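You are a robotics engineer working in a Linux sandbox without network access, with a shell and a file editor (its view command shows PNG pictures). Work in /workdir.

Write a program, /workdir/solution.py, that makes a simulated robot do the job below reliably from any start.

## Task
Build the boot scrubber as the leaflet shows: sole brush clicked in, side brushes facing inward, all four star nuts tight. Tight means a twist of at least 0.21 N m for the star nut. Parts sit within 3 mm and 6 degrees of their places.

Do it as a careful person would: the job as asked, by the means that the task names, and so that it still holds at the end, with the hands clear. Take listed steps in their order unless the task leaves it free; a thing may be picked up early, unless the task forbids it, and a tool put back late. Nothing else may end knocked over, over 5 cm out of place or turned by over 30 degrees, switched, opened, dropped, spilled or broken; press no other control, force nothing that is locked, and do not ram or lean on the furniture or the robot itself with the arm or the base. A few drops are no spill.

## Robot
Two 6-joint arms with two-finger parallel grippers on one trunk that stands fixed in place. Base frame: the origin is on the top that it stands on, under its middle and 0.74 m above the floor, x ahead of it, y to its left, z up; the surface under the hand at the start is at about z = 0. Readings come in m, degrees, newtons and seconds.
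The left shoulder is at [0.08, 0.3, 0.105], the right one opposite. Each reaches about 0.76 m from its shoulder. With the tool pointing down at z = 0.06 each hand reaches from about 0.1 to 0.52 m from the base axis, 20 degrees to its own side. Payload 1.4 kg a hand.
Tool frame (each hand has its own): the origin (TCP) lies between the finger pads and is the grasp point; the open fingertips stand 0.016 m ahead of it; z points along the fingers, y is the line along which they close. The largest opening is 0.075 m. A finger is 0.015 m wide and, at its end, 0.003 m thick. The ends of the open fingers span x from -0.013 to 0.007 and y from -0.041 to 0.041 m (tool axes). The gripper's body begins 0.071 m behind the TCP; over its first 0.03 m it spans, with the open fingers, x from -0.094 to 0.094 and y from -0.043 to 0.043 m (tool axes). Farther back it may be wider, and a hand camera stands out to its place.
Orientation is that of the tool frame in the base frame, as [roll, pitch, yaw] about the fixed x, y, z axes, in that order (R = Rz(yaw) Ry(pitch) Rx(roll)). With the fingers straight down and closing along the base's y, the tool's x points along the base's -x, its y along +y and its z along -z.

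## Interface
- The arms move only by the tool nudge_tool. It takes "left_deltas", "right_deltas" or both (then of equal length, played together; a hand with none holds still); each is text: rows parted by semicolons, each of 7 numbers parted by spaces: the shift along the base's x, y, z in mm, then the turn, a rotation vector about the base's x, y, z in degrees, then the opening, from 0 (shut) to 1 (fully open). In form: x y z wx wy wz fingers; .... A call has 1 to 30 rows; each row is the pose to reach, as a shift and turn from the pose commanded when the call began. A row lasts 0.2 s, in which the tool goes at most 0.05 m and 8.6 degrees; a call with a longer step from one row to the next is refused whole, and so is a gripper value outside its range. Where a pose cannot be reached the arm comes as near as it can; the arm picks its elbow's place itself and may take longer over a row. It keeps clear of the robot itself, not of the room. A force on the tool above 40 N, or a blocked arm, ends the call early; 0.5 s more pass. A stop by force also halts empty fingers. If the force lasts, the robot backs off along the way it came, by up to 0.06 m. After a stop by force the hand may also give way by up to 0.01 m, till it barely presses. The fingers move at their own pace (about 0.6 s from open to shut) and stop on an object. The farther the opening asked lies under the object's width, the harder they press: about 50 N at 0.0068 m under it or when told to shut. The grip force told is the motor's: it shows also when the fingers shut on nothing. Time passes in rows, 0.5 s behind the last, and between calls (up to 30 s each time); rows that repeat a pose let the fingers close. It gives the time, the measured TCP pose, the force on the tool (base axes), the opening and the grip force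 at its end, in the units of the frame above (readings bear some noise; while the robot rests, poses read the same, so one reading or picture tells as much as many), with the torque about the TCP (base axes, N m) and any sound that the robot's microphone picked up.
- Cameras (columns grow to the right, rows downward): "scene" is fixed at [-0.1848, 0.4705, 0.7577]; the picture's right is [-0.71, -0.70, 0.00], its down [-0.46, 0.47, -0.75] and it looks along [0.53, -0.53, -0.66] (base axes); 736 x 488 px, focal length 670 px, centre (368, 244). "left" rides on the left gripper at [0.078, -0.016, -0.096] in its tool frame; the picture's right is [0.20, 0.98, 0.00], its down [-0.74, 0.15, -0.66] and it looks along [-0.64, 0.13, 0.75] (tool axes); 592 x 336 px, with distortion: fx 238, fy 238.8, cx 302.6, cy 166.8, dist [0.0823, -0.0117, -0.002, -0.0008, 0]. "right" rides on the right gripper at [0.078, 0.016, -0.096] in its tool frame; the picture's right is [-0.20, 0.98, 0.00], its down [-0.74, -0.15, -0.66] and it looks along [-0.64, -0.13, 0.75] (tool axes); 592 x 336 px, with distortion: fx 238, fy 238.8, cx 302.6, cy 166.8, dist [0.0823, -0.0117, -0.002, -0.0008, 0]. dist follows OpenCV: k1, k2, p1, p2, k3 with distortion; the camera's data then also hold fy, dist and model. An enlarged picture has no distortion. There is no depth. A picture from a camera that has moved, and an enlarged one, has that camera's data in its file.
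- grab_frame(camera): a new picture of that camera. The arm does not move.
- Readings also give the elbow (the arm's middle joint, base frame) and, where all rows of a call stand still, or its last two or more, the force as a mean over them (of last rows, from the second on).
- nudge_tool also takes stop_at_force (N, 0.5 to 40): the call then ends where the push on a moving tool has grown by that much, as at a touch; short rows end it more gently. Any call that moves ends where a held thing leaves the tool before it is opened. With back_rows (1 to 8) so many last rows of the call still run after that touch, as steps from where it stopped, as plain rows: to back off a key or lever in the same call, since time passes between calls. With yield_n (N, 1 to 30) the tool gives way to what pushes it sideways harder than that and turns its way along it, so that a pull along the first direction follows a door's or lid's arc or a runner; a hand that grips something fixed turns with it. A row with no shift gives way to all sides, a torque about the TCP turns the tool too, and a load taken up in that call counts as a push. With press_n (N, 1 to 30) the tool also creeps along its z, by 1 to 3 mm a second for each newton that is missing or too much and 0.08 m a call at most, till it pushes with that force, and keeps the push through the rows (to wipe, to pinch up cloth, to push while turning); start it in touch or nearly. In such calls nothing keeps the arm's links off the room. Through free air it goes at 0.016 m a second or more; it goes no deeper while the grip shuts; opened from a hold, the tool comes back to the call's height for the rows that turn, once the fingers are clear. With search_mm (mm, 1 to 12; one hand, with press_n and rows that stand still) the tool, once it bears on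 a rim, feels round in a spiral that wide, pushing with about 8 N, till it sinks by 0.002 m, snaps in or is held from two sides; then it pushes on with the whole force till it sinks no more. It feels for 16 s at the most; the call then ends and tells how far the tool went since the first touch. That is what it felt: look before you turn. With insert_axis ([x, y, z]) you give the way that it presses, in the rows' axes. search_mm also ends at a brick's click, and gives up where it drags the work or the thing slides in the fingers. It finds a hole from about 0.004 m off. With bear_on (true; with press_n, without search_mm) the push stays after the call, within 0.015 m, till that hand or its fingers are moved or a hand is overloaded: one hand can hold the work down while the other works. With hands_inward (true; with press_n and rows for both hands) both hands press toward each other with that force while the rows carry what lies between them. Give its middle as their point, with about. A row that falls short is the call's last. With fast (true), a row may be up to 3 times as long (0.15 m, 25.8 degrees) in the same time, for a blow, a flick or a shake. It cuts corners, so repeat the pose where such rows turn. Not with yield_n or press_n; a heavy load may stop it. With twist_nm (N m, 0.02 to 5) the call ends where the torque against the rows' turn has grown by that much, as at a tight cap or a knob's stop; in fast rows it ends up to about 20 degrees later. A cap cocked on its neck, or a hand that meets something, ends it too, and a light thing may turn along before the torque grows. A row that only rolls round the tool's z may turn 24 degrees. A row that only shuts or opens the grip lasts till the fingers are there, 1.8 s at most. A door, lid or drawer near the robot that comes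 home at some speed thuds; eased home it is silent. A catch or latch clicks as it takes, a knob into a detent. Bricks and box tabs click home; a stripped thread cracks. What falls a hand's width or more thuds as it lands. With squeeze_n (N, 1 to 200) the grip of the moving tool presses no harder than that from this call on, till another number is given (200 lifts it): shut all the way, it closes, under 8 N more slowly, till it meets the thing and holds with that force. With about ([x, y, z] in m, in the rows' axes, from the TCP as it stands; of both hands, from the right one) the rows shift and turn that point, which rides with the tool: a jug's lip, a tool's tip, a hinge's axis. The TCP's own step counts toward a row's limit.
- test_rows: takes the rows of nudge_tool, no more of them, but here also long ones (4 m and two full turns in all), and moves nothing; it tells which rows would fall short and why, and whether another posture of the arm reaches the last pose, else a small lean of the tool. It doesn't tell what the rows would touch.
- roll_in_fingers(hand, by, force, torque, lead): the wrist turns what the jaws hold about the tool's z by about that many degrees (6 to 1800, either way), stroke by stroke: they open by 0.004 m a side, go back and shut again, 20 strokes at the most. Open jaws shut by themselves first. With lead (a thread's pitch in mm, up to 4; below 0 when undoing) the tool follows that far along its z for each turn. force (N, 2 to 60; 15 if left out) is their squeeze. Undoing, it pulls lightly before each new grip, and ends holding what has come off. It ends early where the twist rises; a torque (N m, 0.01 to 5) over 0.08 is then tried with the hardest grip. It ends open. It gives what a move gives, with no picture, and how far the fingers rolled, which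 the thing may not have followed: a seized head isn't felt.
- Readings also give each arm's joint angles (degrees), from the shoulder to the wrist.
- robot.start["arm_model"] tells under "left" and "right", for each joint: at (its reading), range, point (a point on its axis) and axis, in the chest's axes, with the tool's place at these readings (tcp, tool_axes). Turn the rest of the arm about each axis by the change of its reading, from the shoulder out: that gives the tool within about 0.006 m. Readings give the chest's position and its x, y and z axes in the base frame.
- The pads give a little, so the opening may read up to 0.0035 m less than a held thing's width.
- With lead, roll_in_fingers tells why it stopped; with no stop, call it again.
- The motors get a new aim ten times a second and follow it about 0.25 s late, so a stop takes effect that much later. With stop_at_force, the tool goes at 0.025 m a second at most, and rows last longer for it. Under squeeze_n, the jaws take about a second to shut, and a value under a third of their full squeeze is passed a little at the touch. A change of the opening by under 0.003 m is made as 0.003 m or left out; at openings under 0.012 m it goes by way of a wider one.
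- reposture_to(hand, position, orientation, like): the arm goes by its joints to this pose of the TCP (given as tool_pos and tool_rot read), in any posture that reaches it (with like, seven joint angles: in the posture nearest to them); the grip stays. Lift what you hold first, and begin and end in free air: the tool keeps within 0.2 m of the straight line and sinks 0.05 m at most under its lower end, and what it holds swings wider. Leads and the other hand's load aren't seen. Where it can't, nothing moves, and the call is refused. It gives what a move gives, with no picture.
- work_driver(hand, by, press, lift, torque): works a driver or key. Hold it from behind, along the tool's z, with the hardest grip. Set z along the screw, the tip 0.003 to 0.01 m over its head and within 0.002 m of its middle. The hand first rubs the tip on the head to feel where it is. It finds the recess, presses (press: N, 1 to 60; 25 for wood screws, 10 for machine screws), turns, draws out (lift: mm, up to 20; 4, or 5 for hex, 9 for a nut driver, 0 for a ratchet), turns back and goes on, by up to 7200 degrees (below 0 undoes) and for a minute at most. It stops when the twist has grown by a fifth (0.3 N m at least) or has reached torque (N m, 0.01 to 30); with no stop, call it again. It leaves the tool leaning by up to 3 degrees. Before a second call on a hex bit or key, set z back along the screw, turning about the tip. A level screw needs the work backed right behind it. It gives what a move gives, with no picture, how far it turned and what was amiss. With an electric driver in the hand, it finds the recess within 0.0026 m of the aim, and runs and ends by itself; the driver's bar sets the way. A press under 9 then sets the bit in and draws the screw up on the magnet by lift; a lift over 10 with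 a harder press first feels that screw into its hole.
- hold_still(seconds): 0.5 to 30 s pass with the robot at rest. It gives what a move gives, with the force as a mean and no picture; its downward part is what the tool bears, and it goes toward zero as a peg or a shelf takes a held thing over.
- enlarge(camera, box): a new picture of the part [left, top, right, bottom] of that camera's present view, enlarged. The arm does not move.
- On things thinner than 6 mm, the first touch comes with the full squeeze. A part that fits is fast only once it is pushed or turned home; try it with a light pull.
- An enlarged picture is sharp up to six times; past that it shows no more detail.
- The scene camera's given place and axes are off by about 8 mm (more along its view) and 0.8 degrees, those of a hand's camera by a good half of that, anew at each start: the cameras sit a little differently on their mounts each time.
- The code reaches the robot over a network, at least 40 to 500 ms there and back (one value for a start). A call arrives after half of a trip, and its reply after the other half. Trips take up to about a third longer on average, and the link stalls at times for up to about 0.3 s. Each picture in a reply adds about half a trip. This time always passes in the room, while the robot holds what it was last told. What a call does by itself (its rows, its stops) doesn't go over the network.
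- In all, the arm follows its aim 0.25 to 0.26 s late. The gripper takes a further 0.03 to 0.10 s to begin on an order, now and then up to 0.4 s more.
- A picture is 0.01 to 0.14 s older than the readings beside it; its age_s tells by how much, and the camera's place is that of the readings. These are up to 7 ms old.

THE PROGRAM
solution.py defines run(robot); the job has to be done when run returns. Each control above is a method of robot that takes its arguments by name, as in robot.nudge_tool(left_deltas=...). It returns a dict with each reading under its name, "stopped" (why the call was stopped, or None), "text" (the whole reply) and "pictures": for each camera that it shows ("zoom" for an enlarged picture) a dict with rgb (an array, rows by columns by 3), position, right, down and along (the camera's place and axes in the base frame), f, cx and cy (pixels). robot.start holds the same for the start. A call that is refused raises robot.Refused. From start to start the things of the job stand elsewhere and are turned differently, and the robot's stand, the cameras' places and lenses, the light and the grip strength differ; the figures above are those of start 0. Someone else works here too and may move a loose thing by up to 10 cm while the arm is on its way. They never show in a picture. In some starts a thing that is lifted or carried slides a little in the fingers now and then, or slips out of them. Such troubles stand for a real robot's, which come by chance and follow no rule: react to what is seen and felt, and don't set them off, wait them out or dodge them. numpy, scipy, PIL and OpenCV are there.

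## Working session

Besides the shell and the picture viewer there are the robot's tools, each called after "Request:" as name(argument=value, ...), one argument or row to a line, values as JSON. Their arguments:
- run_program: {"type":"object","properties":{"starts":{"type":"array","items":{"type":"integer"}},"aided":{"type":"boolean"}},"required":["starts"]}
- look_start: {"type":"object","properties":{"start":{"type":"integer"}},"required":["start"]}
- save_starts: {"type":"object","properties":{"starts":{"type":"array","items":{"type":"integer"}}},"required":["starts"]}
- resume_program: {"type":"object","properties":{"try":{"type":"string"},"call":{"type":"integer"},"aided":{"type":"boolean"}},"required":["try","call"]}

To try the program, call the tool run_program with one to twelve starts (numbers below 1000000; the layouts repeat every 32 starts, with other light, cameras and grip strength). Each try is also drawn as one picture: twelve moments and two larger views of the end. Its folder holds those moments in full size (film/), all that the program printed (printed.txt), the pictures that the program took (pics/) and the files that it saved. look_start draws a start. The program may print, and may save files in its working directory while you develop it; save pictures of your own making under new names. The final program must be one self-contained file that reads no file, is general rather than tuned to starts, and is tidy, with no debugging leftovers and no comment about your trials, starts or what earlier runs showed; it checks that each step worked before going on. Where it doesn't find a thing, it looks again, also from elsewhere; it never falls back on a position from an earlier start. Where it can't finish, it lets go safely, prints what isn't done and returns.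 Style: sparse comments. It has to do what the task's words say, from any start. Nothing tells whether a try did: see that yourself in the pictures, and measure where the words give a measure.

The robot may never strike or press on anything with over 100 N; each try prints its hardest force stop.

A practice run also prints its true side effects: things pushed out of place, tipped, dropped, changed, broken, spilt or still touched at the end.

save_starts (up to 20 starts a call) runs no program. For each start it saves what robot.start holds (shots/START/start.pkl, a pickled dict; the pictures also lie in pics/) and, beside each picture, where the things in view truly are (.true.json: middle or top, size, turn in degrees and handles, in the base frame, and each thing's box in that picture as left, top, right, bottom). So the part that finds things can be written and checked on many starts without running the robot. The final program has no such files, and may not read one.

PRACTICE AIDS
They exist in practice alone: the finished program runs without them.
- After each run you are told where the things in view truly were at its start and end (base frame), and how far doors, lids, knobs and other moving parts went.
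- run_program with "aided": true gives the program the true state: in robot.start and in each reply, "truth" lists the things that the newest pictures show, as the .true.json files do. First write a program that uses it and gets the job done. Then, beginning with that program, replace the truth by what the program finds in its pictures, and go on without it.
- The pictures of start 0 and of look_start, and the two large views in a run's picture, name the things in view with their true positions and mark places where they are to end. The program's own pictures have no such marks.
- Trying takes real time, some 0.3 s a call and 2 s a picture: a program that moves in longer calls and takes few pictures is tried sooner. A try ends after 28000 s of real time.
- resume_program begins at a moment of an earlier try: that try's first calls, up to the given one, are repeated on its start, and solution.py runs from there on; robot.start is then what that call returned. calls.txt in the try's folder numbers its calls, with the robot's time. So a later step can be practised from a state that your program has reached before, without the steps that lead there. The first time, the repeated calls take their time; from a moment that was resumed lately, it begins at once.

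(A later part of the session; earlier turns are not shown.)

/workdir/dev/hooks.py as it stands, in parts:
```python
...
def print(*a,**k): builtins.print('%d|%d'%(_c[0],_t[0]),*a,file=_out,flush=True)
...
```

```bash
cd /workdir && cat src/e_arm.py src/f_cell.py
```

```text
# ---------------------------------------------------------------- moving an arm

STIFFNESS = np.array([80.0, 80, 80, 10, 10, 10])
FRICTION = np.radians([0.25, 0.55, 0.45, 0.45, 0.55, 0.3])
SHAKE = np.radians([0.6, 1, -1, 1, 1, 0.7])
OPEN = 0.075


class Failed(Exception):
    """A step did not work out."""


class Arm:
    """One arm. Its q are joint readings, its poses are true poses in the room."""

    def __init__(self, robot, hand, cal, heard):
        self.robot, self.hand, self.cal, self.heard = robot, hand, cal, heard
        self.side = 1 if hand == "left" else -1
        self.held, self.in_hand, self.grasped, self.span, self.shots = None, None, None, 0, []
        self.read(robot.start)
        self.resync()
        self.opening = min(self.width, OPEN)

    def read(self, reply):
        self.reply, self.reading = reply, read_pose(reply, self.hand)
        self.q = ik(self.hand, self.reading)
        self.width = reply[self.hand + "_gripper_width"]
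        self.force = np.array(reply[self.hand + "_ft_force"])
        self.heard.append(reply.get("heard", ""))
        return reply

    def slipped(self):
        """Whether the fingers no longer span what they gripped."""
        return self.held is not None and self.width < max(self.span - 0.005, 0.001)

    def resync(self):
        """Takes the measured pose for the commanded one."""
        self.aim = self.q.copy()
        self.sent = fk(self.hand, self.aim + self.lean_into(self.aim))

    def tool(self):
        return self.cal.tool(self.hand, self.q)

    def sighted(self):
        """The readings with the joints' play taken into account."""
        return self.q + PLAY * np.tanh((ik(self.hand, self.sent) - self.lean_into(self.aim) - self.q) / 0.004)

    def aimed(self):
        return self.cal.tool(self.hand, self.aim)

    def joints(self, T):
        q = self.cal.joints(self.hand, T)
        if margin(q) < -1:
            raise Failed("the %s arm can't reach there" % self.hand)
        return q

    def lean_into(self, q, force=(0, 0, 0), torque=(0, 0, 0), at=(0, 0, 0)):
        """How far past q to command, so as to bear the load and exert this force (at a point of the tool)."""
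        T, points, axes = chain(self.hand, q)
        moment = np.cross(apply(T, at) - points, force) + torque
        if self.held is not None:
            middle = apply(T @ self.in_hand, self.held.shape.middle)
            moment = moment + np.cross(middle - points, UP * WEIGHT[self.held.kind])
        return (moment * axes).sum(1) / STIFFNESS

    def play(self, aims, extra=0.0, **options):
        """Runs through joint aims, one a row; extra is added to the commands."""
        poses = [self.sent]
        for q, more in zip(aims, np.broadcast_to(extra, (len(aims), 6))):
            A, B = poses[-1], fk(self.hand, np.clip(q + self.lean_into(q) + more, Q_LOW, Q_HIGH))
            d, a = apart(A, B)
            n = int(max(d / 0.048, a / (8.3 * DEG))) + 1
            poses += [between(A, B, (k + 1) / n) for k in range(n)]
        for k in range(1, len(poses), 30):
            R, p = self.sent[:3, :3], self.sent[:3, 3]
            text = ";".join(" ".join("%.3f" % v for v in [*(T[:3, 3] - p) * 1000, *rotvec(T[:3, :3] @ R.T) / DEG, self.opening / OPEN])
                            for T in poses[k:k + 30])
            try:
                reply = self.read(self.robot.nudge_tool(**{self.hand + "_deltas": text}, **options))
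            except self.robot.Refused as why:
                raise Failed(str(why))
            self.sent = poses[k:k + 30][-1]
            trouble = reply["stopped"] or next((key for key in reply if "out of reach" in key), None)
            if trouble or self.slipped():
                self.resync()
                raise Failed(trouble or "the %s has slipped" % self.held.kind)
        self.aim = np.array(aims[-1])

    def sweep(self, path):
        """Follows straight lines in joint space."""
        step = 0.03 if self.held else 0.04
        aims, q0 = [], self.aim
        for q1 in path:
            n = 1
            while True:
                leg = q0 + (q1 - q0) * np.linspace(0, 1, n + 1)[:, None]
                poses = [fk(self.hand, q) for q in leg]
                longest = max(max(d / step, a / (7 * DEG)) for d, a in map(apart, poses, poses[1:]))
                if longest <= 1:
                    break
                n = int(n * longest) + 1
            aims += list(leg[1:])
            q0 = q1
        self.play([(self.aim + aims[0]) / 2] + aims + aims[-1:])
        d, a = apart(self.tool(), self.aimed())
        if d > 0.02 or a > 6 * DEG:
            self.resync()
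            raise Failed("the %s arm didn't get there" % self.hand)

    def line(self, T, step):
        A = self.aimed()
        d, a = apart(A, T)
        n = int(max(d / step, a / (step * 5))) + 1
        return np.array([self.joints(between(A, T, u)) for u in np.linspace(0, 1, n + 1)[1:]])

    def glide(self, T, step=0.004, **options):
        """Goes straight to T, leading each joint by its friction."""
        aims = self.line(T, step)
        lead = FRICTION * np.tanh((aims[-1] - self.aim) / (0.4 * DEG))
        self.play([*aims, aims[-1], aims[-1]], [lead] * (len(aims) + 1) + [lead * 0.5], **options)

    def settle(self, T, within=0.0012):
        """Shakes the joints free of their friction, so that the tool comes to rest at T."""
        q = self.joints(T)
        size = np.r_[np.linspace(1.5, 0.4, 12) * (-1) ** np.arange(12), 0]
        for _ in range(3):
            lead = list(self.line(T, 0.012)) if np.abs(q - self.aim).max() > DEG else []
            self.play(lead + [q] * 13, np.r_[np.zeros(len(lead)), size][:, None] * SHAKE)
            d, a = apart(self.tool(), T)
            if np.linalg.norm((self.tool() - T)[:3, 3] * [1, 1, 0.5]) < within and a < 0.5 * DEG:
                return
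            trust = 1 if d > 0.003 else 0.5
            self.sent = fk(self.hand, ik(self.hand, self.sent) + trust * (self.q - q))

    def push(self, T, force):
        """Bears down at T with this force."""
        q = self.joints(T)
        self.play([q] * 5, [self.lean_into(q, -UP * max(force - less, 0)) for less in (3, 1.5, 0, 0, 0)])

    def wiggle(self, T, first, last):
        """Feels round T in a level spiral."""
        turn = [r * rz(k * np.pi / 3)[:, 0] for k, r in enumerate(np.linspace(first, last, 18))]
        self.play([self.joints(shifted(T, d)) for d in [*turn, 0]])

    def follow(self, poses, force=0, **options):
        """Runs through tool poses, one a row, bearing down with this force."""
        aims = np.array([self.joints(T) for T in [*poses, poses[-1]]])
        lead = FRICTION * np.tanh(np.diff([self.aim, *aims], axis=0) / (0.3 * DEG))
        self.play(aims, lead + [self.lean_into(q, -UP * force) for q in aims], **options)

    def screw(self, poses, torque):
        """Turns what is gripped through these poses; gives how far it went and whether the torque stopped it."""
        start, stalled = self.tool(), False
        try:
            self.follow(poses[1:], 2, twist_nm=torque)
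        except Failed as why:
            if "twist" not in str(why) and "torque" not in str(why):
                raise
            stalled = True
        return (0.5 - yaw_of(self.tool() @ inv(start))) % (2 * np.pi) - 0.5, stalled

    def unwind(self, poses):
        """Goes back to the first of these poses, by way of the others."""
        here = int(np.argmin([apart(self.aimed(), T)[1] for T in poses]))
        self.follow(poses[here::-1])

    def grip(self, opening, **options):
        self.opening = float(np.clip(opening, 0, OPEN))
        self.read(self.robot.nudge_tool(**{self.hand + "_deltas": "0 0 0 0 0 0 %.3f" % (self.opening / OPEN)}, **options))

    def hand_balls(self, opening):
        finger = FINGER_BALLS + [0, opening / 2, 0, 0]
        return np.vstack([finger, finger * [1, -1, 1, 1], PALM_BALLS * [1, -self.side, 1, 1]])

    def balls(self, q, opening=None, held=True):
        """Balls that cover what the arm holds, its hand and (the last nine) its links."""
        T, points, _ = self.cal.chain(self.hand, q)
        load = [placed(T @ self.in_hand, BALLS[self.held.kind])] if held and self.held else []
        u = np.linspace(0, 1, 6)[:, None]
        links = np.vstack([points[3] + (points[2] - points[3]) * u, points[2] + (points[1] - points[2]) * u[1:4]])
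        return np.vstack([*load, placed(T, self.hand_balls(self.width if opening is None else opening)), np.c_[links, [0.045] * 9]])

    def shapes(self, q, width):
        """The arm's solids with their poses."""
        T, points, _ = self.cal.chain(self.hand, q)
        out = [(PALM, T)] + [(FINGERS[s], T @ pose(None, [0, s * width / 2, 0])) for s in (-1, 1)]
        for a, b in (points[1:3], points[2:4]):
            out.append((LIMB, pose(rz(np.arctan2(*(b - a)[1::-1])) @ ry(np.arccos(unit(b - a)[2])), a)))
        return out


# ---------------------------------------------------------------- the work cell

LEVERS = np.array([0.5, 0.45, 0.4, 0.25, 0.2, 0.1])


class Cell:
    """What is known of the room, with looking and free moves."""

    def __init__(self, robot):
        self.robot = robot
        self.cal = Calibration(robot.start)
        self.heard = []
        self.arms = {h: Arm(robot, h, self.cal, self.heard) for h in HANDS}
        self.gains = {name: grey_balance(pic["rgb"]) for name, pic in robot.start["pictures"].items()}
        self.lens = {name: View(pic, self.gains[name]) for name, pic in robot.start["pictures"].items()}
        self.frame, self.things = Thing("frame", np.eye(4)), []
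        self.rng = np.random.default_rng(1)
        self.leash = 0.33
        self.views, self.mishaps, self.stops, self.acting = [], [], [], None
        self.last_seen, self.searches, self.examined = {}, defaultdict(int), defaultdict(list)

    def other(self, arm):
        return self.arms[HANDS[arm.hand == "left"]]

    def standing(self, skip=()):
        held = [arm.held for arm in self.arms.values()]
        return [t for t in [self.frame] + self.things if t not in held and t not in skip]

    def solids(self, skip=()):
        return [(t.shape, t.T) for t in self.standing(skip)]

    def clearance(self, arm, q, opening=None, held=True, skip=(), more=(), within=0.02):
        balls = arm.balls(q, opening, held)
        P, r = balls[:, :3], balls[:, 3]
        outward = np.linalg.norm(P[:, :2] - BASE[arm.hand][:2], axis=1) + r
        least = min((P[:, 2] - r + 0.006 * (r < 0.003)).min(), self.leash + within - outward.max(),
                    GUARDED[arm.hand].gap(np.eye(4), balls[:-3], within))
        low, high = (P - r[:, None]).min(0) - within, (P + r[:, None]).max(0) + within
        for t in [*self.standing(skip), *more]:
            middle = t.middle()
            if np.linalg.norm(middle - np.clip(middle, low, high)) < np.linalg.norm(t.shape.high - t.shape.middle):
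                least = min(least, t.shape.gap(t.T, balls, within))
        return least

    def room(self, kind, T):
        """The gap between a part at pose T and what stands about."""
        return min(shape.gap(S, placed(T, BALLS[kind])) for shape, S in [(FIXTURES, np.eye(4)), *self.solids()])

    def arm_gap(self, arm, q):
        A, B = arm.balls(q), self.other(arm).balls(self.other(arm).aim)
        return min(ball_gap(A, B), ball_gap(A[A[:, 3] > 0.009], B[B[:, 3] > 0.009]) - 0.03)

    def hub(self, arm, heading, roll, radius=0.3, height=0.21):
        """Joints for a drawn-in pose above everything on the table."""
        p = BASE[arm.hand] * [1, 1, 0] + rz(heading) @ [radius, 0, height]
        q = ik(arm.hand, pose(tool_down(heading, (0.3 + 2 * (height - 0.15) + max(radius - 0.35, 0) * 1.5)), p))
        return np.r_[q[:5], roll]

    def raised(self, arm, q, by):
        T = shifted(arm.cal.tool(arm.hand, q), UP * by)
        for lean in (0, 0.15, 0.3, 0.45, 0.6):
            up = arm.cal.joints(arm.hand, pose(rz(q[0]) @ ry(-lean) @ rz(-q[0]) @ T[:3, :3], T[:3, 3]))
            if margin(up) > 1:
                return up
        return q

    def route(self, arm, goal, room):
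        ends = [(fk(arm.hand, q), min(self.clearance(arm, q, within=room), self.arm_gap(arm, q))) for q in (arm.aim, goal)]
        known = {}

        def free(a, b):
            key = (a.tobytes(), b.tobytes())
            if key not in known:
                n = int(np.abs(b - a) @ LEVERS / 0.02) + 2
                known[key] = all(clear(a + (b - a) * u) for u in self.rng.permutation(n)[:, None] / n + 1 / n)
            return known[key]

        def clear(q):
            T = fk(arm.hand, q)
            need = min(room, *(gap - 0.002 + 0.12 * apart(T, E)[0] for E, gap in ends))
            if any(np.abs(q - stop) @ LEVERS < 2.5 * need for who, stop in self.stops if who is arm):
                return False
            return self.clearance(arm, q, within=room) >= need and self.arm_gap(arm, q) >= need

        def vias(q):
            back = self.cal.joints(arm.hand, backed(self.cal.tool(arm.hand, q), 0.06))
            return [q] + [self.raised(arm, q, by) for by in (0.04, 0.08, 0.14)] + [back] * (margin(back) > 1)

        paths = [[a, b, goal] for a in vias(arm.aim) for b in vias(goal)]
        for size in ((0.38, 0.2), (0.3, 0.21), (0.24, 0.22), (0.28, 0.3)):
            hubs = [self.hub(arm, q[0], q[5], *size) for q in (arm.aim, goal)]
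            paths += [[a, *hubs, b, goal] for a in vias(arm.aim) for b in vias(goal)]
        paths.sort(key=lambda path: np.abs(np.diff([arm.aim] + path, axis=0)).max(1).sum())
        for path in paths:
            legs = [(a, b) for a, b in zip([arm.aim] + path, path) if np.abs(a - b).max() > 1e-9]
            if all(free(a, b) for a, b in legs):
                return [b for _, b in legs]
        return None

    def travel(self, arm, goal, room=0.018):
        """Moves through free air to joints or to a tool pose."""
        goal = arm.joints(goal) if goal.ndim == 2 else goal
        path = self.route(arm, goal, room)
        if path is None and not self.other(arm).held and not self.parked(self.other(arm)):
            self.park(self.other(arm))
            path = self.route(arm, goal, room)
        if path is None:
            path = self.route(arm, goal, room / 3)
        if path is None:
            raise Failed("no free way for the %s arm" % arm.hand)
        self.take(arm, path)

    def take(self, arm, path):
        """Follows a route; a place where that ends early is kept clear of from then on."""
        try:
            if path:
                arm.sweep(path)
        except Failed:
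            self.stops.append((arm, arm.q))
            self.get_clear(arm)
            raise

    def get_clear(self, arm, first=()):
        """Moves a hand a few centimetres: to one of the first poses, or else where it has most room."""
        def room(T):
            qs = [self.cal.joints(arm.hand, between(arm.aimed(), T, u)) for u in (0.3, 0.6, 1)]
            if min(map(margin, qs)) < 0:
                return -np.inf
            return sum(min(self.clearance(arm, q, within=0.06), self.arm_gap(arm, q)) for q in qs)

        others = [shifted(arm.aimed(), 0.04 * unit([*xy, z])) for xy in ring(1, 8) for z in (0, 1)] + [shifted(arm.aimed(), UP * 0.04)]
        for T in [*first, *sorted(others, key=room)[:-6:-1]]:
            with suppress(Failed):
                arm.glide(T, 0.008)
                return arm.resync() if apart(arm.tool(), T)[0] > 0.007 else None

    def rest(self, arm):
        return self.hub(arm, arm.side * 1.4, 0, 0.27, 0.22)

    def parked(self, arm):
        return np.abs(arm.aim - self.rest(arm)).max() < 0.02

    def park(self, arm):
        for _ in range(3):
            path = self.route(arm, self.rest(arm), 0.018) or self.route(arm, self.rest(arm), 0.006)
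            if path is None and not self.parked(arm):
                self.get_clear(arm)
                continue
            with suppress(Failed):
                return self.take(arm, path)

    def look(self, name, points=None, box=None):
        """A picture with the calibrated pose; enlarged to a box, or so as to show the given points."""
        arm, lens = self.arms.get(name), self.lens[name]
        if points is not None:
            lens.T = self.cal.camera(name, arm and arm.q)[0]
            uv = np.clip(lens.project(points), 0, lens.size)
            size = np.clip(max(np.ptp(uv, axis=0) / lens.size), 1 / 6, 1) * lens.size
            low = np.clip((uv.min(0) + uv.max(0) - size) / 2, 0, lens.size - size)
            box = *low, *(low + size)
        if box is None:
            reply = self.robot.grab_frame(camera=name)
        else:
            reply = self.robot.enlarge(camera=name, box=[int(v) for v in box])
        self.heard.append(reply.get("heard", ""))
        view = View(next(iter(reply["pictures"].values())), self.gains[name])
        view.name, view.q = name, arm and arm.sighted()
        view.arms = {h: (a.q, a.width) for h, a in self.arms.items()}
        self.place_view(view)
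        self.expose(view)
        return view

    def expose(self, view):
        """Scales a picture so that the bare table always looks equally bright."""
        uv = np.stack(np.meshgrid(*[np.linspace(5, n - 6, 24) for n in view.size]), -1).reshape(-1, 2)
        P, colour = view.on_plane(uv, 0), sample(view.rgb, uv) * view.gains
        bare = (np.ptp(colour, axis=1) < 0.12 * colour.mean(1)) & (colour.mean(1) > 70) & (np.abs(P[:, :2] - [0.35, 0]) < [0.35, 0.6]).all(1)
        bare[bare] = ~hidden(view, P[bare], view.hides + self.solids())
        if bare.sum() > 20:
            view.gains = view.gains * np.float32(160 / np.median(colour[bare]))

    def place_view(self, view):
        view.T = self.cal.camera(view.name, view.q)[0]
        view.hides = [(FIXTURES, np.eye(4))] + [s for h, state in view.arms.items() for s in self.arms[h].shapes(*state)]
        if view.name in HANDS:
            view.tool = self.cal.tool(view.name, view.q)

    def in_the_way(self, but):
        held = [(arm.held.shape, arm.tool() @ arm.in_hand) for arm in self.arms.values() if arm.held not in (None, *but)]
        return held + [(t.shape, t.T) for t in self.standing(but) if t.kind != "wall"]

    def outline(self, thing):
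        """A thing's shape and what lies before it; the frame comes with the parts that are fixed on it."""
        fixed = [t for t in self.things if t.checked and t.kind != "nut"] if thing is self.frame else []
        parts = [(thing.shape, np.eye(4), 1)] + [(t.shape, t.place, 0.5 * (t.kind != "sleeve")) for t in fixed]
        return joined(parts), self.in_the_way([thing, *fixed])

    def sight_landmark(self, view, thing, mark, need):
        """Fits a landmark in a view and learns from it; gives its pose as this view has it, or None."""
        shape, hides = self.outline(thing)
        cov = self.cal.spread(view.name, view.q, mark)
        sd = np.sqrt(np.diag(cov))
        start = np.clip(2.5 * (sd[:3].max() + 0.12 * sd[3:].max()), 0.004, 0.035)
        reaches = [r for r in (0.035, 0.025, 0.018, 0.012, 0.008, 0.005, 0.003) if r < start * 1.3] + [0.002, 0.001, 0.001]
        args = [view], shape, self.cal.place(mark), cov, reaches, hides
        fit = Fit(*args)
        if fit.support < 0.55 and start > 0.004 and fit.count > 100:
            size, axes = np.linalg.eigh(cov[:3, :3])
            steps = cov[:, :3] @ axes[:, 1:] / np.sqrt(size[1:])
            fit = max(fit, best_fit(np.vstack([ring(1.2, 6), ring(2.4, 8)]) @ steps.T, *args), key=lambda f: f.support)
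        if fit.support < need:
            return None
        M = inv(view.T) @ fit.T
        measured = fit.T @ twist(np.linalg.solve(fit.info + 25 * np.eye(6), np.linalg.solve(cov, fit.x)))
        self.cal.add(view.name, view.q, inv(view.T) @ measured, fit.info, mark)
        thing.T = self.cal.place(mark)
        self.place_view(view)
        return view.T @ M

    def sight_frame(self, view, need=0.45):
        seen = self.sight_landmark(view, self.frame, 0, need)
        self.place_frame()
        return seen

    def place_frame(self):
        self.frame.T = self.cal.place()
        for thing in self.things:
            if thing.seat is not None:
                thing.T = self.frame.T @ thing.place

    def sight_fingers(self, arm):
        return self.cal.sight_fingers(arm.hand, [View(self.robot.start["pictures"][arm.hand], self.gains[arm.hand]), self.look(arm.hand)])

    def viewpoints(self, arm, count, headings, good=lambda C: True):
        """Random joint poses above everything on the table, with their camera poses."""
        out = []
        for _ in range(8000):
            draw = self.rng.uniform
            q = self.hub(arm, draw(*headings), draw(-1.8, 1.8), draw(0.18, min(self.leash - 0.05, 0.48)), draw(0.17, 0.24))
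            q[3:5] += draw(-0.4, 0.4), draw(-0.6, 0.6)
            if margin(q) < 3:
                continue
            T = self.cal.tool(arm.hand, q)
            C = T @ self.cal.eye(arm.hand)
            if T[2, 3] > 0.17 and good(C) and self.clearance(arm, q, within=0.04) > 0.035 and self.arm_gap(arm, q) > 0.03:
                out.append((q, C))
                if len(out) == count:
                    break
        return out

    def calibrate(self, arm, wanted):
        """Shows the frame to a hand's camera from the poses that tell most about the arm."""
        middle = apply(self.frame.T, [0, 0, 0.02])

        def shows(C):
            x, y, z = apply(inv(C), middle)
            return z > 0.15 and abs(x / z) < 0.5 and -0.45 < y / z < -0.1

        def gain(q):
            M, J, noise = self.cal.expected(arm.hand, q)
            blur = np.diag([0.001] * 3 + [0.006] * 3) ** 2 * np.linalg.norm(M[:3, 3]) ** 2 + noise
            return np.linalg.slogdet(np.eye(6) + np.linalg.solve(blur, J @ self.cal.cov @ J.T))[1] - 0.8 * np.abs(q - arm.aim).max()

        heading = bearing(arm.hand, middle)
        poses, good = [q for q, _ in self.viewpoints(arm, 60, (heading - 0.7, heading + 0.7), shows)], 0
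        for _ in range(min(wanted + 4, len(poses))):
            if good < wanted and self.visit(arm, poses.pop(int(np.argmax([gain(q) for q in poses])))):
                view = self.views[-1]
                corners = apply(self.frame.T, self.frame.shape.corners)
                if good and max(np.ptp(view.project(corners), axis=0) / view.size) < 0.6:
                    view = self.look(arm.hand, np.vstack([corners + 0.012, corners - 0.012]))
                good += self.sight_frame(view) is not None
        return good

    def visit(self, arm, q):
        """Goes there and keeps a picture."""
        try:
            self.travel(arm, q, 0.03)
        except Failed:
            return False
        self.views.append(self.look(arm.hand))
        return True
```

```bash
cd /workdir && cat src/c_parts.py
```

```text
# ---------------------------------------------------------------- the parts (mm)

PLATE, STUD_TOP, MID_Y, SLOT_Y = 15.0, 115.0, 14.5, -93.5
STUDS = [(a * 96.0, MID_Y + b * 62.0) for a in (-1, 1) for b in (-1, 1)]


def frame_shape():
    s = Shape(4).prism(rounded(124.45, 112.0, 17.7), PLATE - 10.6, PLATE, GREEN, foot=0.5)
    for at in STUDS:
        s.prism(ring(3.9, 24, at), PLATE, STUD_TOP - 1.3, METAL, top=0, foot=0)
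        s.prism(ring(2.9, 12, at), STUD_TOP - 1.3, STUD_TOP - 0.3, METAL, side=0, foot=0)
    for a in (-1, 1):
        for b in (-1, 1):
            s.prism(rect(a * 27.6, a * 31, MID_Y + b * 50, MID_Y + b * 80.7), PLATE, PLATE + 4.8, GREEN, .5, .5, .5)
            s.prism(rect(a * 65, a * 80.5, SLOT_Y + b * 3, SLOT_Y + b * 8.9), PLATE, PLATE + 24, GREEN, .6, .6, .6)
        s.prism(rect(-27.6, 27.6, MID_Y + a * 80.7, MID_Y + a * 84.2), PLATE, PLATE + 4.8, GREEN, .5, .5, .5)
        s.prism(rect(a * 80.5, a * 87.8, SLOT_Y - 8.9, SLOT_Y + 8.9), PLATE, PLATE + 24, GREEN, .6, .6, .6)
    return s.done()


def sole_shape():
    s = Shape().prism(rect(-27, 27, -80, 80), 0, 17.5, WOOD)
    s.prism(rect(-23, 23, -60, 60), 17.5, 46, DARK, 0, 0, 0, shrink=-1.5)
    return s.core(blackness, (-15, 15), range(-50, 51, 20), [38]).done()


def side_shape():
    s = Shape().prism(rect(-26, -2, -88, 88), 0, 44, WOOD).prism(rect(-2, 26, -80, 80), 3, 41, WOOD, 0, 0, 0)
    for y in (-62, 62):
        s.bore((-14, y), 4.8, 44).bore((-14, y), 4.8, 0, -1)
    return s.core(woodiness, [14], range(-65, 66, 13), (12, 32)).done()


def stand_shape(bar):
    s = Shape().prism(rect(-65, 65, -30, 30), 0, 8.5, WOOD)
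    if bar:
        s.prism(rect(-80, 80, -2.5, 2.5), 8.5, 53.5, METAL, foot=0)
    for a in (-1, 1):
        for b in (-1, 1):
            s.prism(rect(a * 40, a * 60, b * 3.6, b * 16), 8.5, 24.5, WOOD)
    return s.done()


def nut_shape():
    a = np.arange(56) * 2 * np.pi / 56
    star = ring(13.75 + 1.76 * np.cos(7 * a) + 0.15 * np.cos(14 * a), 56)
    s = Shape(1.5).prism(star, 5.6, 17.5, DARK, side=0.4, foot=0.7, shrink=0.8).prism(ring(8.5, 24), 0, 5.6, DARK, top=0)
    return s.bore((0, 0), 4.25, 17.5).bore((0, 0), 4.25, 0, -1, 1).done()


def board_shape():
    s = Shape(5).prism(rect(-210, 210, -27.5, 27.5), 0, 8.5, WOOD)
    for k in range(8):
        s.prism(ring(3.45, 12, ((k - 3.5) * 50, 0)), 8.5, 19.5, WOOD, 0.5, 0.3, 0)
    return s.core(woodiness, (-200, -185, 185, 200), (-18, 18), [6]).done()


def leaflet_shape(level_edges):
    s = Shape(8).solid([[x, y, z] for x in (-220, 220) for y, z in ((0, 0), (193, 0), (134, 265))], 5)
    face = np.array([[-210, 0, 0], [210, 0, 0], [210, 134, 265], [-210, 134, 265]])
    for a, b, weight in zip(face, np.roll(face, -1, 0), (level_edges, 1) * 2):
        s.edge(a, b, unit([0, -265, 134]), np.zeros(3), 0, METAL, weight)
    return s.done()


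SHAPES = {
    "frame": frame_shape(),
    "sole brush": sole_shape(),
    "scraper bar": Shape().prism(rect(-80, 80, -2.5, 2.5), 0, 45, METAL).done(),
    "sleeve": Shape(1.5).prism(ring(9.0), 0, 38, METAL).bore((0, 0), 4.4, 38).bore((0, 0), 4.4, 0, -1).done(),
    "side brush": side_shape(),
    "nut": nut_shape(),
    "stand": stand_shape(False),
    "stand and bar": stand_shape(True),
    "board": board_shape(),
    "leaflet": leaflet_shape(1),
    "leaflet's sides": leaflet_shape(0),
    "wall": Shape().prism(rect(-1500, 1500, 0, 300), 0, 1500, WOOD, 0, 0, 0).done(),
}


def fixtures(guard=0, side=0):
    """The robot's own mounts and its camera pole, with the room that it keeps round them and round a parked arm."""
    s = Shape().prism(ring(48 + guard / 3, 12), 0, 35 + guard / 3, METAL, 0, 0, 0)
    s.solid([[x + dx, y, z] for x, y in ring(30 + guard * 0.7, 8) for dx, z in ((0, 30), (-160, 543))])
    for y in (-300, 300):
        s.prism(ring(50 + guard, 12, (60, y)), 0, 150 + guard, METAL, 0, 0, 0)
        s.prism(rect(20, 100, y - 100, y + 100), 0, 8, METAL, 0, 0, 0)
    if side:
        s.solid([[x + 60, y + side * at, z] for x, y in ring(94, 12) for at, z in ((322, 90), (262, 440))])
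    return s.done()


def finger_shape(side):
    """One finger in the tool's frame when shut, a little larger than life."""
    cuts = ((18, -14, 7, 4), (-46, -60, 7, 29), (-70, -95, 7, 29))
    return Shape().solid([[x, side * y, z] for z, x0, x1, t in cuts for x in (x0, x1) for y in (0, t)], -1).done()


def finger_outline():
    """The outlines of the open fingers, as their camera sees them."""
    line = np.array([[7.29, 18.87, -42], [7.14, 7.27, -14], [6.84, 4.74, 1], [6.81, 2.1, 15],
                     [4, 0, 13.73], [-3.99, 0, 13.61], [-15.19, -0.14, 1], [-39.08, 1.38, -26]]) + [0, 37.45, 0]
    s = Shape(1.5).solid(np.eye(4)[:, :3])
    for points in (line, line[::-1] * [1, -1, 1]):
        for k in (0, 1, 2, 4, 5, 6):
            s.edge(points[k], points[k + 1], np.array([0.6, 0, -0.8]), np.zeros(3), 0, HOLE, 1)
    return s.done()


def finger_balls():
    balls = []
    for z in (12, 7, 1, -6, -14, -23, -33, -44, -56):
        r = max(np.interp(-z, [-15, -1, 14, 42, 48], [3, 5, 8, 20, 27]) / 2, 2.5)
        back = np.interp(-z, [-14, -1, 26, 39, 49], [-5, -16, -44, -66, -95])
        balls += [[x, r - 0.5, z, r] for x in np.linspace(back + r, 7 - r, int((7 - back) / (1.6 * r)) + 1)]
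    return np.array(balls) / 1000


def filled(low, high):
    """Balls that roughly fill a box."""
    r = min((high - low).min() / 2, 0.009)
    axes = [np.linspace(a + r, b - r, int((b - a - 2 * r) / 0.016) + 2) for a, b in zip(low, high)]
    P = np.unique(np.stack(np.meshgrid(*axes), -1).reshape(-1, 3).round(5), axis=0)
    return np.c_[P, np.full(len(P), r)]


def placed(T, balls):
    return np.c_[apply(T, balls[:, :3]), balls[:, 3]]


def ball_gap(A, B):
    return (cdist(A[:, :3], B[:, :3]) - A[:, 3:] - B[:, 3]).min()


FIXTURES = fixtures()
GUARDED = {"left": fixtures(20, -1), "right": fixtures(20, 1)}
LIMB = Shape().prism(ring(45, 6), -45, 310, METAL, 0, 0, 0).done()
FINGERS = {side: finger_shape(side) for side in (-1, 1)}
FINGER_BALLS, FINGER_OUTLINE = finger_balls(), finger_outline()
PALM = Shape().prism(rect(-95, 8, -60, 60), -190, -60, DARK, 0, 0, 0).done()
PALM_BALLS = np.array([[x, y, -80, 19] for x in (-76, -45, -14) for y in (-36, -12, 12, 36)]
                      + [[x, y, -80, 19] for x in (-60, -30) for y in (-24, 0, 24)]
                      + [[-44, 0, z, r] for z, r in ((-112, 34), (-145, 38), (-175, 42))]
                      + [[x, 15, -121 + x * 0.2, 11] for x in (0, 18, 36, 54)] + [[85, 17.5, -104, 25]]) / 1000
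BALLS = {kind: filled(SHAPES[kind].low, SHAPES[kind].high) for kind in ("scraper bar", "sleeve", "side brush", "nut")}
BALLS["sole brush"] = np.vstack([filled(*box) for box in SHAPES["sole brush"].boxes])


class Thing:
    def __init__(self, kind, T):
        self.kind, self.shape, self.T = kind, SHAPES[kind], T
        self.goal, self.seat, self.place = None, None, None
        self.checked, self.tight, self.turned = False, False, 0.0

    def middle(self):
        return apply(self.T, self.shape.middle)


def mm(x, y, z, turn=0.0):
    return pose(rz(turn * DEG), np.array([x, y, z]) / 1000)


def grips(heading, leans, best, height, along=0, pad=0):
    """Tool poses on a part, each with a cost; height is that of the lowest fingertip."""
    out = []
    for lean in np.radians(leans):
        z = height + 14.5 * np.cos(lean) + max(7 * np.sin(lean), -7 * np.sin(lean))
        at = rz(heading * DEG) @ [-along - pad * np.sin(lean), 0, z] / 1000
        out.append((pose(tool_down(heading * DEG, lean), at), abs(lean / DEG - best) / 25))
    return out


def turns(n):
    return [pose(rz(2 * np.pi * k / n)) for k in range(n)]


GRIPS = {
    "sole brush": grips(90, range(-20, 41, 10), 10, 3, 21),
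    "scraper bar": grips(0, range(-20, 46, 10), 15, 17, 21),
    "sleeve": grips(0, range(-20, 51, 10), 20, 14),
    "side brush": sum((grips(a, range(-30, 41, 10), 10, 11) for a in (90, -90)), []),
    "nut": grips(0, (-20, -10, 0, 5, 10, 15, 20, 25, 30, 35, 40, 45), 10, 4, 1.5, 10),
}
ALIKE = {"sole brush": turns(2), "scraper bar": turns(2), "sleeve": turns(18), "side brush": turns(1), "nut": turns(14)}
FLIPS = {kind: pose(rx(np.pi), UP * SHAPES[kind].high[2]) for kind in ("scraper bar", "sleeve", "side brush")}
LIKES = {kind: same + [S @ FLIPS[kind] for S in same if kind in FLIPS] for kind, same in ALIKE.items()}
ROUND = ("sleeve", "nut")
LONG = ("sole brush", "scraper bar", "side brush")
WEIGHT = {"sole brush": 1.7, "scraper bar": 2.8, "sleeve": 0.3, "side brush": 1.8, "nut": 0.2}
SEATS = {
    "sole brush": [mm(0, MID_Y, PLATE + 1.3)],
    "scraper bar": [mm(0, SLOT_Y, PLATE)],
    "sleeve": [mm(x, y, PLATE + 0.5) for x, y in STUDS],
    "side brush": [mm(-82, MID_Y, PLATE + 38.8), mm(82, MID_Y, PLATE + 38.8, 180)],
    "nut": [mm(x, y, PLATE + 82.3) for x, y in STUDS],
}
ENTRY = {"sole brush": 0.004, "scraper bar": 0.024, "sleeve": 0.1, "side brush": 0.062, "nut": 0.018}
LIFTS = {"sleeve": (0, 0.015, 0.03), "nut": (0.008,)}
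```

```bash
cd /workdir && cat dev/offline.py dev/lib.py | cut -c1-260; ls shots/4 shots/4/pics; python3 - <<'EOF'
import json,glob
for f in glob.glob('shots/4/pics/*scene*.true.json'):
    d=json.load(open(f))
    for t in (d if isinstance(d,list) else d.get('things',d)): print({k:t[k] for k in t if k in('name','centre','yaw','size','tilt')})
EOF
sed -n 1,60p src/a_kin.py
```

```text
exec(open('/workdir/dev/lib.py').read())
def true_job(n):
    class R: start=start_of(n);Refused=KeyError
    job=Job(R);job.leash=1;job.n=n
    for t in truth_of(n):
        k=NAMES.get(t['name'],t['name']);T=pose(rz(t['yaw']*DEG),[*t['centre'][:2],t['foot_top_z'][0]])
        if t['tilt']>5: T=resting(k,rz(t['yaw']*DEG)@ry(t['tilt']*DEG),T[:3,3])
        if k=='frame': job.cal.loosen(0,T);job.place_frame()
        elif k=='leaflet': job.things+=[Thing(k,T@mm(0,-96.5,0)),Thing('wall',T@mm(0,100,0))]
        elif k in SHAPES: job.things.append(Thing(k,T))
    for arm in job.arms.values(): arm.aim=arm.q=job.rest(arm)
    return job
def lean(G): return np.arccos(-G[2,2].clip(-1,1))/DEG*(1 if G[2,0]<0 else -1)
if __name__=='__main__' and sys.argv[0].endswith('offline.py'):
  for n in map(int,sys.argv[1:]):
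    job=true_job(n);s='';t0=time.process_time()
    for kind in ORDER:
        s+=' |'+kind[:2]
        while job.loose(kind):
            thing,seat,way=job.next_move(kind);odd='~'*int(thing.T[2,2]<.95)
            if way is None:
                ways=job.ways_to_pick(thing);t=time.process_time();way,st=job.plan_detour(thing,seat,ways)
                if way is None: s+=' %sNONE(%d ways,%.2f,%.2f)'%(odd,len(ways),*thing.middle()[:2]);thing.seat=seat;thing.place=SEATS[kind][seat];job.place_frame();continue
                s+=' %sDET%s%.0fs>'%(odd,way.arm.hand[0],time.process_time()-t);thing.T=st;c,way=job.direct_ways(thing,[seat],{})[seat]
                if way is None: s+='LOST';thing.seat=seat;thing.place=SEATS[kind][seat];job.place_frame();continue
            c,place,lift=job.best_place(way.arm,thing,way.grip,seat)
            s+=' %s%s%.0f'%(odd,way.arm.hand[0],c+way.cost)+('(sk%.0f)'%(np.linalg.norm(rotvec(way.skew[:3,:3]))/DEG))*(not np.allclose(way.skew,np.eye(4)));thing.seat=seat;thing.place=place;job.place_frame()
    s+=' | '+' '.join('%s%d'%(a.hand[0],len(r)*7.5) if a else 'NONE' for a,r in (job.plan_strokes(k) for k in range(4)))
    print(n,'%.0fs'%(time.process_time()-t0),s,flush=True)
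import json,glob,pickle,os,sys,time
for _f in sorted(glob.glob('/workdir/src/*.py')): exec(compile(open(_f).read(),_f,'exec'))
np.set_printoptions(precision=2,suppress=True,linewidth=200)
def v6(T): x=untwist(T);return np.r_[x[:3]*1000,x[3:]/DEG]
def loadpic(f):
    p=json.load(open(f[:-4]+'.json'));p['rgb']=cv2.imread(f)[:,:,::-1].copy();return p
def start_of(n): return pickle.load(open(f'/workdir/shots/{n}/start.pkl','rb'))
def truth_of(n): return json.load(open(f'/workdir/shots/{n%32}/pics/000_scene.true.json'))['things']
def draw(view,items,scale=1.5,im=None,colour=(0,0,255)):
    if im is None: im=cv2.resize(view.rgb[:,:,::-1],None,fx=scale,fy=scale,interpolation=cv2.INTER_CUBIC)
    for shape,T,*h in items:
        e=edge_profiles(view,shape,T,3,h[0] if h else ())
        for u in ([] if e is None else e['uv']):
            u=np.round((u+.5)*scale-.5).astype(int);im[u[1]:u[1]+2,u[0]:u[0]+2]=colour
    return im
def save(name,ims,cols):
    ims=list(ims);h=max(x.shape[0] for x in ims);w=max(x.shape[1] for x in ims)
    ims=[np.pad(x,((0,h-x.shape[0]),(0,w-x.shape[1]),(0,0))) for x in ims]
    while len(ims)%cols: ims.append(np.zeros_like(ims[0]))
    cv2.imwrite(f'/workdir/dev/v/{name}.png',np.vstack([np.hstack(ims[i:i+cols]) for i in range(0,len(ims),cols)]))
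def pics_by_call(run):
    calls=[l.split() for l in open(f'/workdir/runs/{run}/calls.txt')]
    calls=[int(c[0]) for c in calls if len(c)>3 and c[3] in('grab_frame','enlarge')]
    files=[f for f in sorted(glob.glob(f'/workdir/runs/{run}/pics/*.png'),key=lambda f:int(os.path.basename(f).split('_')[0])) if not os.path.basename(f).startswith('000')]
    assert len(calls)==len(files),(len(calls),len(files));return dict(zip(calls,files))
def gains_of(run): return {h:grey_balance(loadpic(f'/workdir/runs/{run}/pics/000_{h}.png')['rgb']) for h in('left','right','scene')}
def label(im,t): cv2.putText(im,t,(4,16),0,.55,(0,0,0),3);cv2.putText(im,t,(4,16),0,.55,(0,255,255),1);return im
NAMES={'scrubber frame':'frame','spacer sleeve':'sleeve','star nut':'nut','slotted stand':'stand','long peg board':'board'}
def upgrade(c):
    if len(c['x'])==43:
        c=dict(c);keep=np.r_[0:26,28:45];x=np.zeros(47);x[keep]=c['x'];cov=np.eye(47)*1e-6;cov[np.ix_(keep,keep)]=c['cov'];c.update(x=x,mean=x.copy(),cov=cov,prior=np.linalg.inv(cov),sightings=[])
    return c
def load_job(run,which=-1):
    f=sorted(glob.glob(f'/workdir/runs/{run}/state_*.pkl'),key=lambda f:int(f.split('_')[-1][:-4]))[which] if which<1 else f'/workdir/runs/{run}/state_{which}.pkl'
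    d=pickle.load(open(f,'rb'));n=int(run.split('start')[1])
    class R:
        start=start_of(n%32);Refused=KeyError
    R.start['pictures']={h:loadpic(f'/workdir/runs/{run}/pics/000_{h}.png') for h in('left','right','scene')}
    job=Job(R);job.cal.__dict__.update(upgrade(d['cal']));job.frame.T=d['frame'];job.n=n;job.leash=d['leash'];job.pics=pics_by_call(run)
    for t in d['things']: job.things.append(Thing(t['kind'],t['T']));job.things[-1].__dict__.update(t);job.things[-1].tight=t.get('tight',t.get('checked'))
    for h,a in job.arms.items(): a.__dict__.update(d['arms'][h]);a.held=None if a.held is None else job.things[a.held];a.q=a.aim
    for v in d['views']:
        view=View(loadpic(job.pics[v['call']]),job.gains[v['name']]);view.__dict__.update(v);job.place_view(view);job.expose(view);job.views.append(view)
    return job
def true_things(job):
    tr=truth_of(job.n);f=[t for t in tr if t['name']=='scrubber frame'][0];d=job.frame.T[:2,3]-f['centre'][:2];out=[]
    for t in tr:
        k=NAMES.get(t['name'],t['name']);T=pose(rz(t['yaw']*DEG),[*(t['centre'][:2]+d),t['foot_top_z'][0]])
        out.append(Thing(k,T@mm(0,-96.5,0) if k=='leaflet' else T));out[-1].tilt=t['tilt'];out[-1].centre=np.r_[t['centre'][:2]+d,t['centre'][2]]
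    return out
RUNS21=[os.path.basename(r) for r in sorted(glob.glob('/workdir/runs/021_*'))]
def recal(job,verbose=False):
    fresh=Calibration(job.robot.start);fresh.mount=job.cal.mount;fresh.x[:3]=job.cal.x[:3]
    for k in(18,37): fresh.cov[k:k+6,k:k+6]=np.diag(np.r_[0.0002, 0.0002, 0.0006, [0.08 * DEG] * 3] ** 2)
    fresh.settle();job.cal.__dict__.update(fresh.__dict__);job.frame.T=job.cal.place();res=[]
    for v in sorted(job.views,key=lambda v:v.name!='scene'):
        job.place_view(v)
        if sightliness(v,apply(job.frame.T,[[x,y,.016] for x in(-.1,0,.1) for y in(-.1,0,.1)])).astype(bool).sum()>5: res.append(v.name[0]+'-+'[job.sight_frame(v) is not None])
    for v in job.views: job.place_view(v)
    if verbose: print(' '.join(res))
def cached(run):
    job=load_job(run);f=f'/tmp/cal_{run}.pkl'
    if not os.path.exists(f): recal(job,True);pickle.dump(job.cal.__dict__,open(f,'wb'))
    job.cal.__dict__.update(pickle.load(open(f,'rb')));job.frame.T=job.cal.place()
    for v in job.views: job.place_view(v)
    return job

def tied(run):
    job=cached(run);job.things=[Thing(*t) for t in pickle.load(open(f'/tmp/big_{run}.pkl','rb'))];f=f'/tmp/tie_{run}.pkl'
    if not os.path.exists(f):
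        t=time.time();job.tie_views();print('tie %.1fs'%(time.time()-t));pickle.dump((job.cal.__dict__,[t.T for t in job.things]),open(f,'wb'))
    d,Ts=pickle.load(open(f,'rb'));job.cal.__dict__.update(d);job.frame.T=job.cal.place()
    for t,T in zip(job.things,Ts): t.T=T
    for v in job.views: job.place_view(v)
    return job
shots/4:
pics
start.pkl

shots/4/pics:
000_left.json
000_left.png
000_left.true.json
000_right.json
000_right.png
000_right.true.json
000_scene.json
000_scene.png
000_scene.true.json
{'name': 'scrubber frame', 'centre': [0.356, 0.172, 0.058], 'size': [0.25, 0.225, 0.115], 'yaw': -140.0, 'tilt': 0}
{'name': 'side brush', 'centre': [0.577, 0.403, 0.022], 'size': [0.052, 0.176, 0.044], 'yaw': 168.0, 'tilt': 1}
{'name': 'side brush', 'centre': [0.151, 0.011, 0.022], 'size': [0.052, 0.176, 0.044], 'yaw': -143.0, 'tilt': 1}
{'name': 'scraper bar', 'centre': [0.663, 0.253, 0.031], 'size': [0.16, 0.005, 0.045], 'yaw': -135.0, 'tilt': 0}
{'name': 'spacer sleeve', 'centre': [0.172, 0.091, 0.019], 'size': [0.018, 0.018, 0.038], 'yaw': 63.0, 'tilt': 0}
{'name': 'spacer sleeve', 'centre': [0.608, 0.064, 0.019], 'size': [0.018, 0.018, 0.038], 'yaw': 170.0, 'tilt': 0}
{'name': 'spacer sleeve', 'centre': [0.406, -0.279, 0.019], 'size': [0.018, 0.018, 0.038], 'yaw': -102.0, 'tilt': 0}
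{'name': 'spacer sleeve', 'centre': [0.206, -0.27, 0.019], 'size': [0.018, 0.018, 0.038], 'yaw': -19.0, 'tilt': 0}
{'name': 'sole brush', 'centre': [0.812, 0.203, 0.023], 'size': [0.054, 0.16, 0.046], 'yaw': 164.0, 'tilt': 0}
{'name': 'star nut', 'centre': [0.224, -0.143, 0.009], 'size': [0.03, 0.03, 0.018], 'yaw': -20.0, 'tilt': 0}
{'name': 'star nut', 'centre': [0.524, 0.106, 0.009], 'size': [0.03, 0.03, 0.018], 'yaw': 21.0, 'tilt': 0}
{'name': 'star nut', 'centre': [0.324, -0.163, 0.018], 'size': [0.03, 0.03, 0.018], 'yaw': -7.0, 'tilt': 0}
{'name': 'star nut', 'centre': [0.166, -0.111, 0.009], 'size': [0.03, 0.03, 0.018], 'yaw': -74.0, 'tilt': 0}
{'name': 'long peg board', 'centre': [0.396, -0.099, 0.01], 'size': [0.42, 0.055, 0.02], 'yaw': -135.0, 'tilt': 0}
{'name': 'slotted stand', 'centre': [0.663, 0.253, 0.013], 'size': [0.13, 0.06, 0.025], 'yaw': -135.0, 'tilt': 0}
{'name': 'leaflet', 'centre': [0.655, -0.107, 0.133], 'size': [0.42, 0.193, 0.265], 'yaw': -134.0, 'tilt': 0}
"""Builds the boot scrubber: sole brush, scraper bar, spacer sleeves, side brushes, star nuts."""
from collections import defaultdict, namedtuple
from contextlib import suppress
from copy import copy
from functools import lru_cache, partial
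from itertools import islice, permutations

import cv2
import numpy as np
from scipy.linalg import block_diag
from scipy.spatial import ConvexHull
from scipy.spatial.distance import cdist
from scipy.spatial.transform import Rotation

HANDS = ("left", "right")
UP = np.array([0.0, 0.0, 1.0])
DEG = np.pi / 180


def rot(v):
    return cv2.Rodrigues(np.asarray(v, float))[0]


def rotvec(R):
    v = np.array([R[2, 1] - R[1, 2], R[0, 2] - R[2, 0], R[1, 0] - R[0, 1]]) / 2
    sin, cos = np.linalg.norm(v), (np.trace(R) - 1) / 2
    return v * np.arctan2(sin, cos) / max(sin, 1e-12) if cos > -0.9 else Rotation.from_matrix(R).as_rotvec()


def rz(a):
    c, s = np.cos(a), np.sin(a)
    return np.array([[c, -s, 0], [s, c, 0], [0, 0, 1.0]])


def ry(a):
    c, s = np.cos(a), np.sin(a)
    return np.array([[c, 0, s], [0, 1.0, 0], [-s, 0, c]])


def rx(a):
    c, s = np.cos(a), np.sin(a)
    return np.array([[1.0, 0, 0], [0, c, -s], [0, s, c]])


def pose(R=None, p=(0, 0, 0)):
    T = np.eye(4)
    if R is not None:
        T[:3, :3] = R
    T[:3, 3] = p
    return T


def inv(T):
    return pose(T[:3, :3].T, -T[:3, :3].T @ T[:3, 3])


def apply(T, P):
    return np.asarray(P, float) @ T[:3, :3].T + T[:3, 3]
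```

Request:
look_start(
  start=4,
)

```text
time_s: 0.0
left_tool_pos: [0.3977, 0.2948, 0.1157]
left_tool_rot: [-179.4, -0.5, -179.8]
left_ft_force: [1.0, -0.1, -0.5]
left_ft_torque: [-0.04, 0.0, 0.02]
left_gripper_width: 0.0749
left_finger_force: 0.0
left_joint angles: [0.5, 25.1, 0.0, 76.1, 79.3, 89.4, 0.7]
left_elbow: [0.1921, 0.299, 0.3441]
right_tool_pos: [0.3974, -0.2952, 0.1207]
right_tool_rot: [179.2, -1.4, -179.1]
right_ft_force: [0.5, 1.0, -0.6]
right_ft_torque: [0.02, 0.02, 0.02]
right_gripper_width: 0.0749
right_finger_force: 0.2
right_joint angles: [0.5, 26.0, 0.0, 73.8, 81.6, 89.2, -0.4]
right_elbow: [0.196, -0.2991, 0.3421]
chest position: [0.0, 0.0001, 0.1047]
chest axes: [[1.0, 0.0, 0.0], [0.0, 1.0, 0.0], [0.0, 0.0, 1.0]]
pictures: runs/030_start4/pics/000_scene.png, runs/030_start4/pics/000_right.png, runs/030_start4/pics/000_left.png
```

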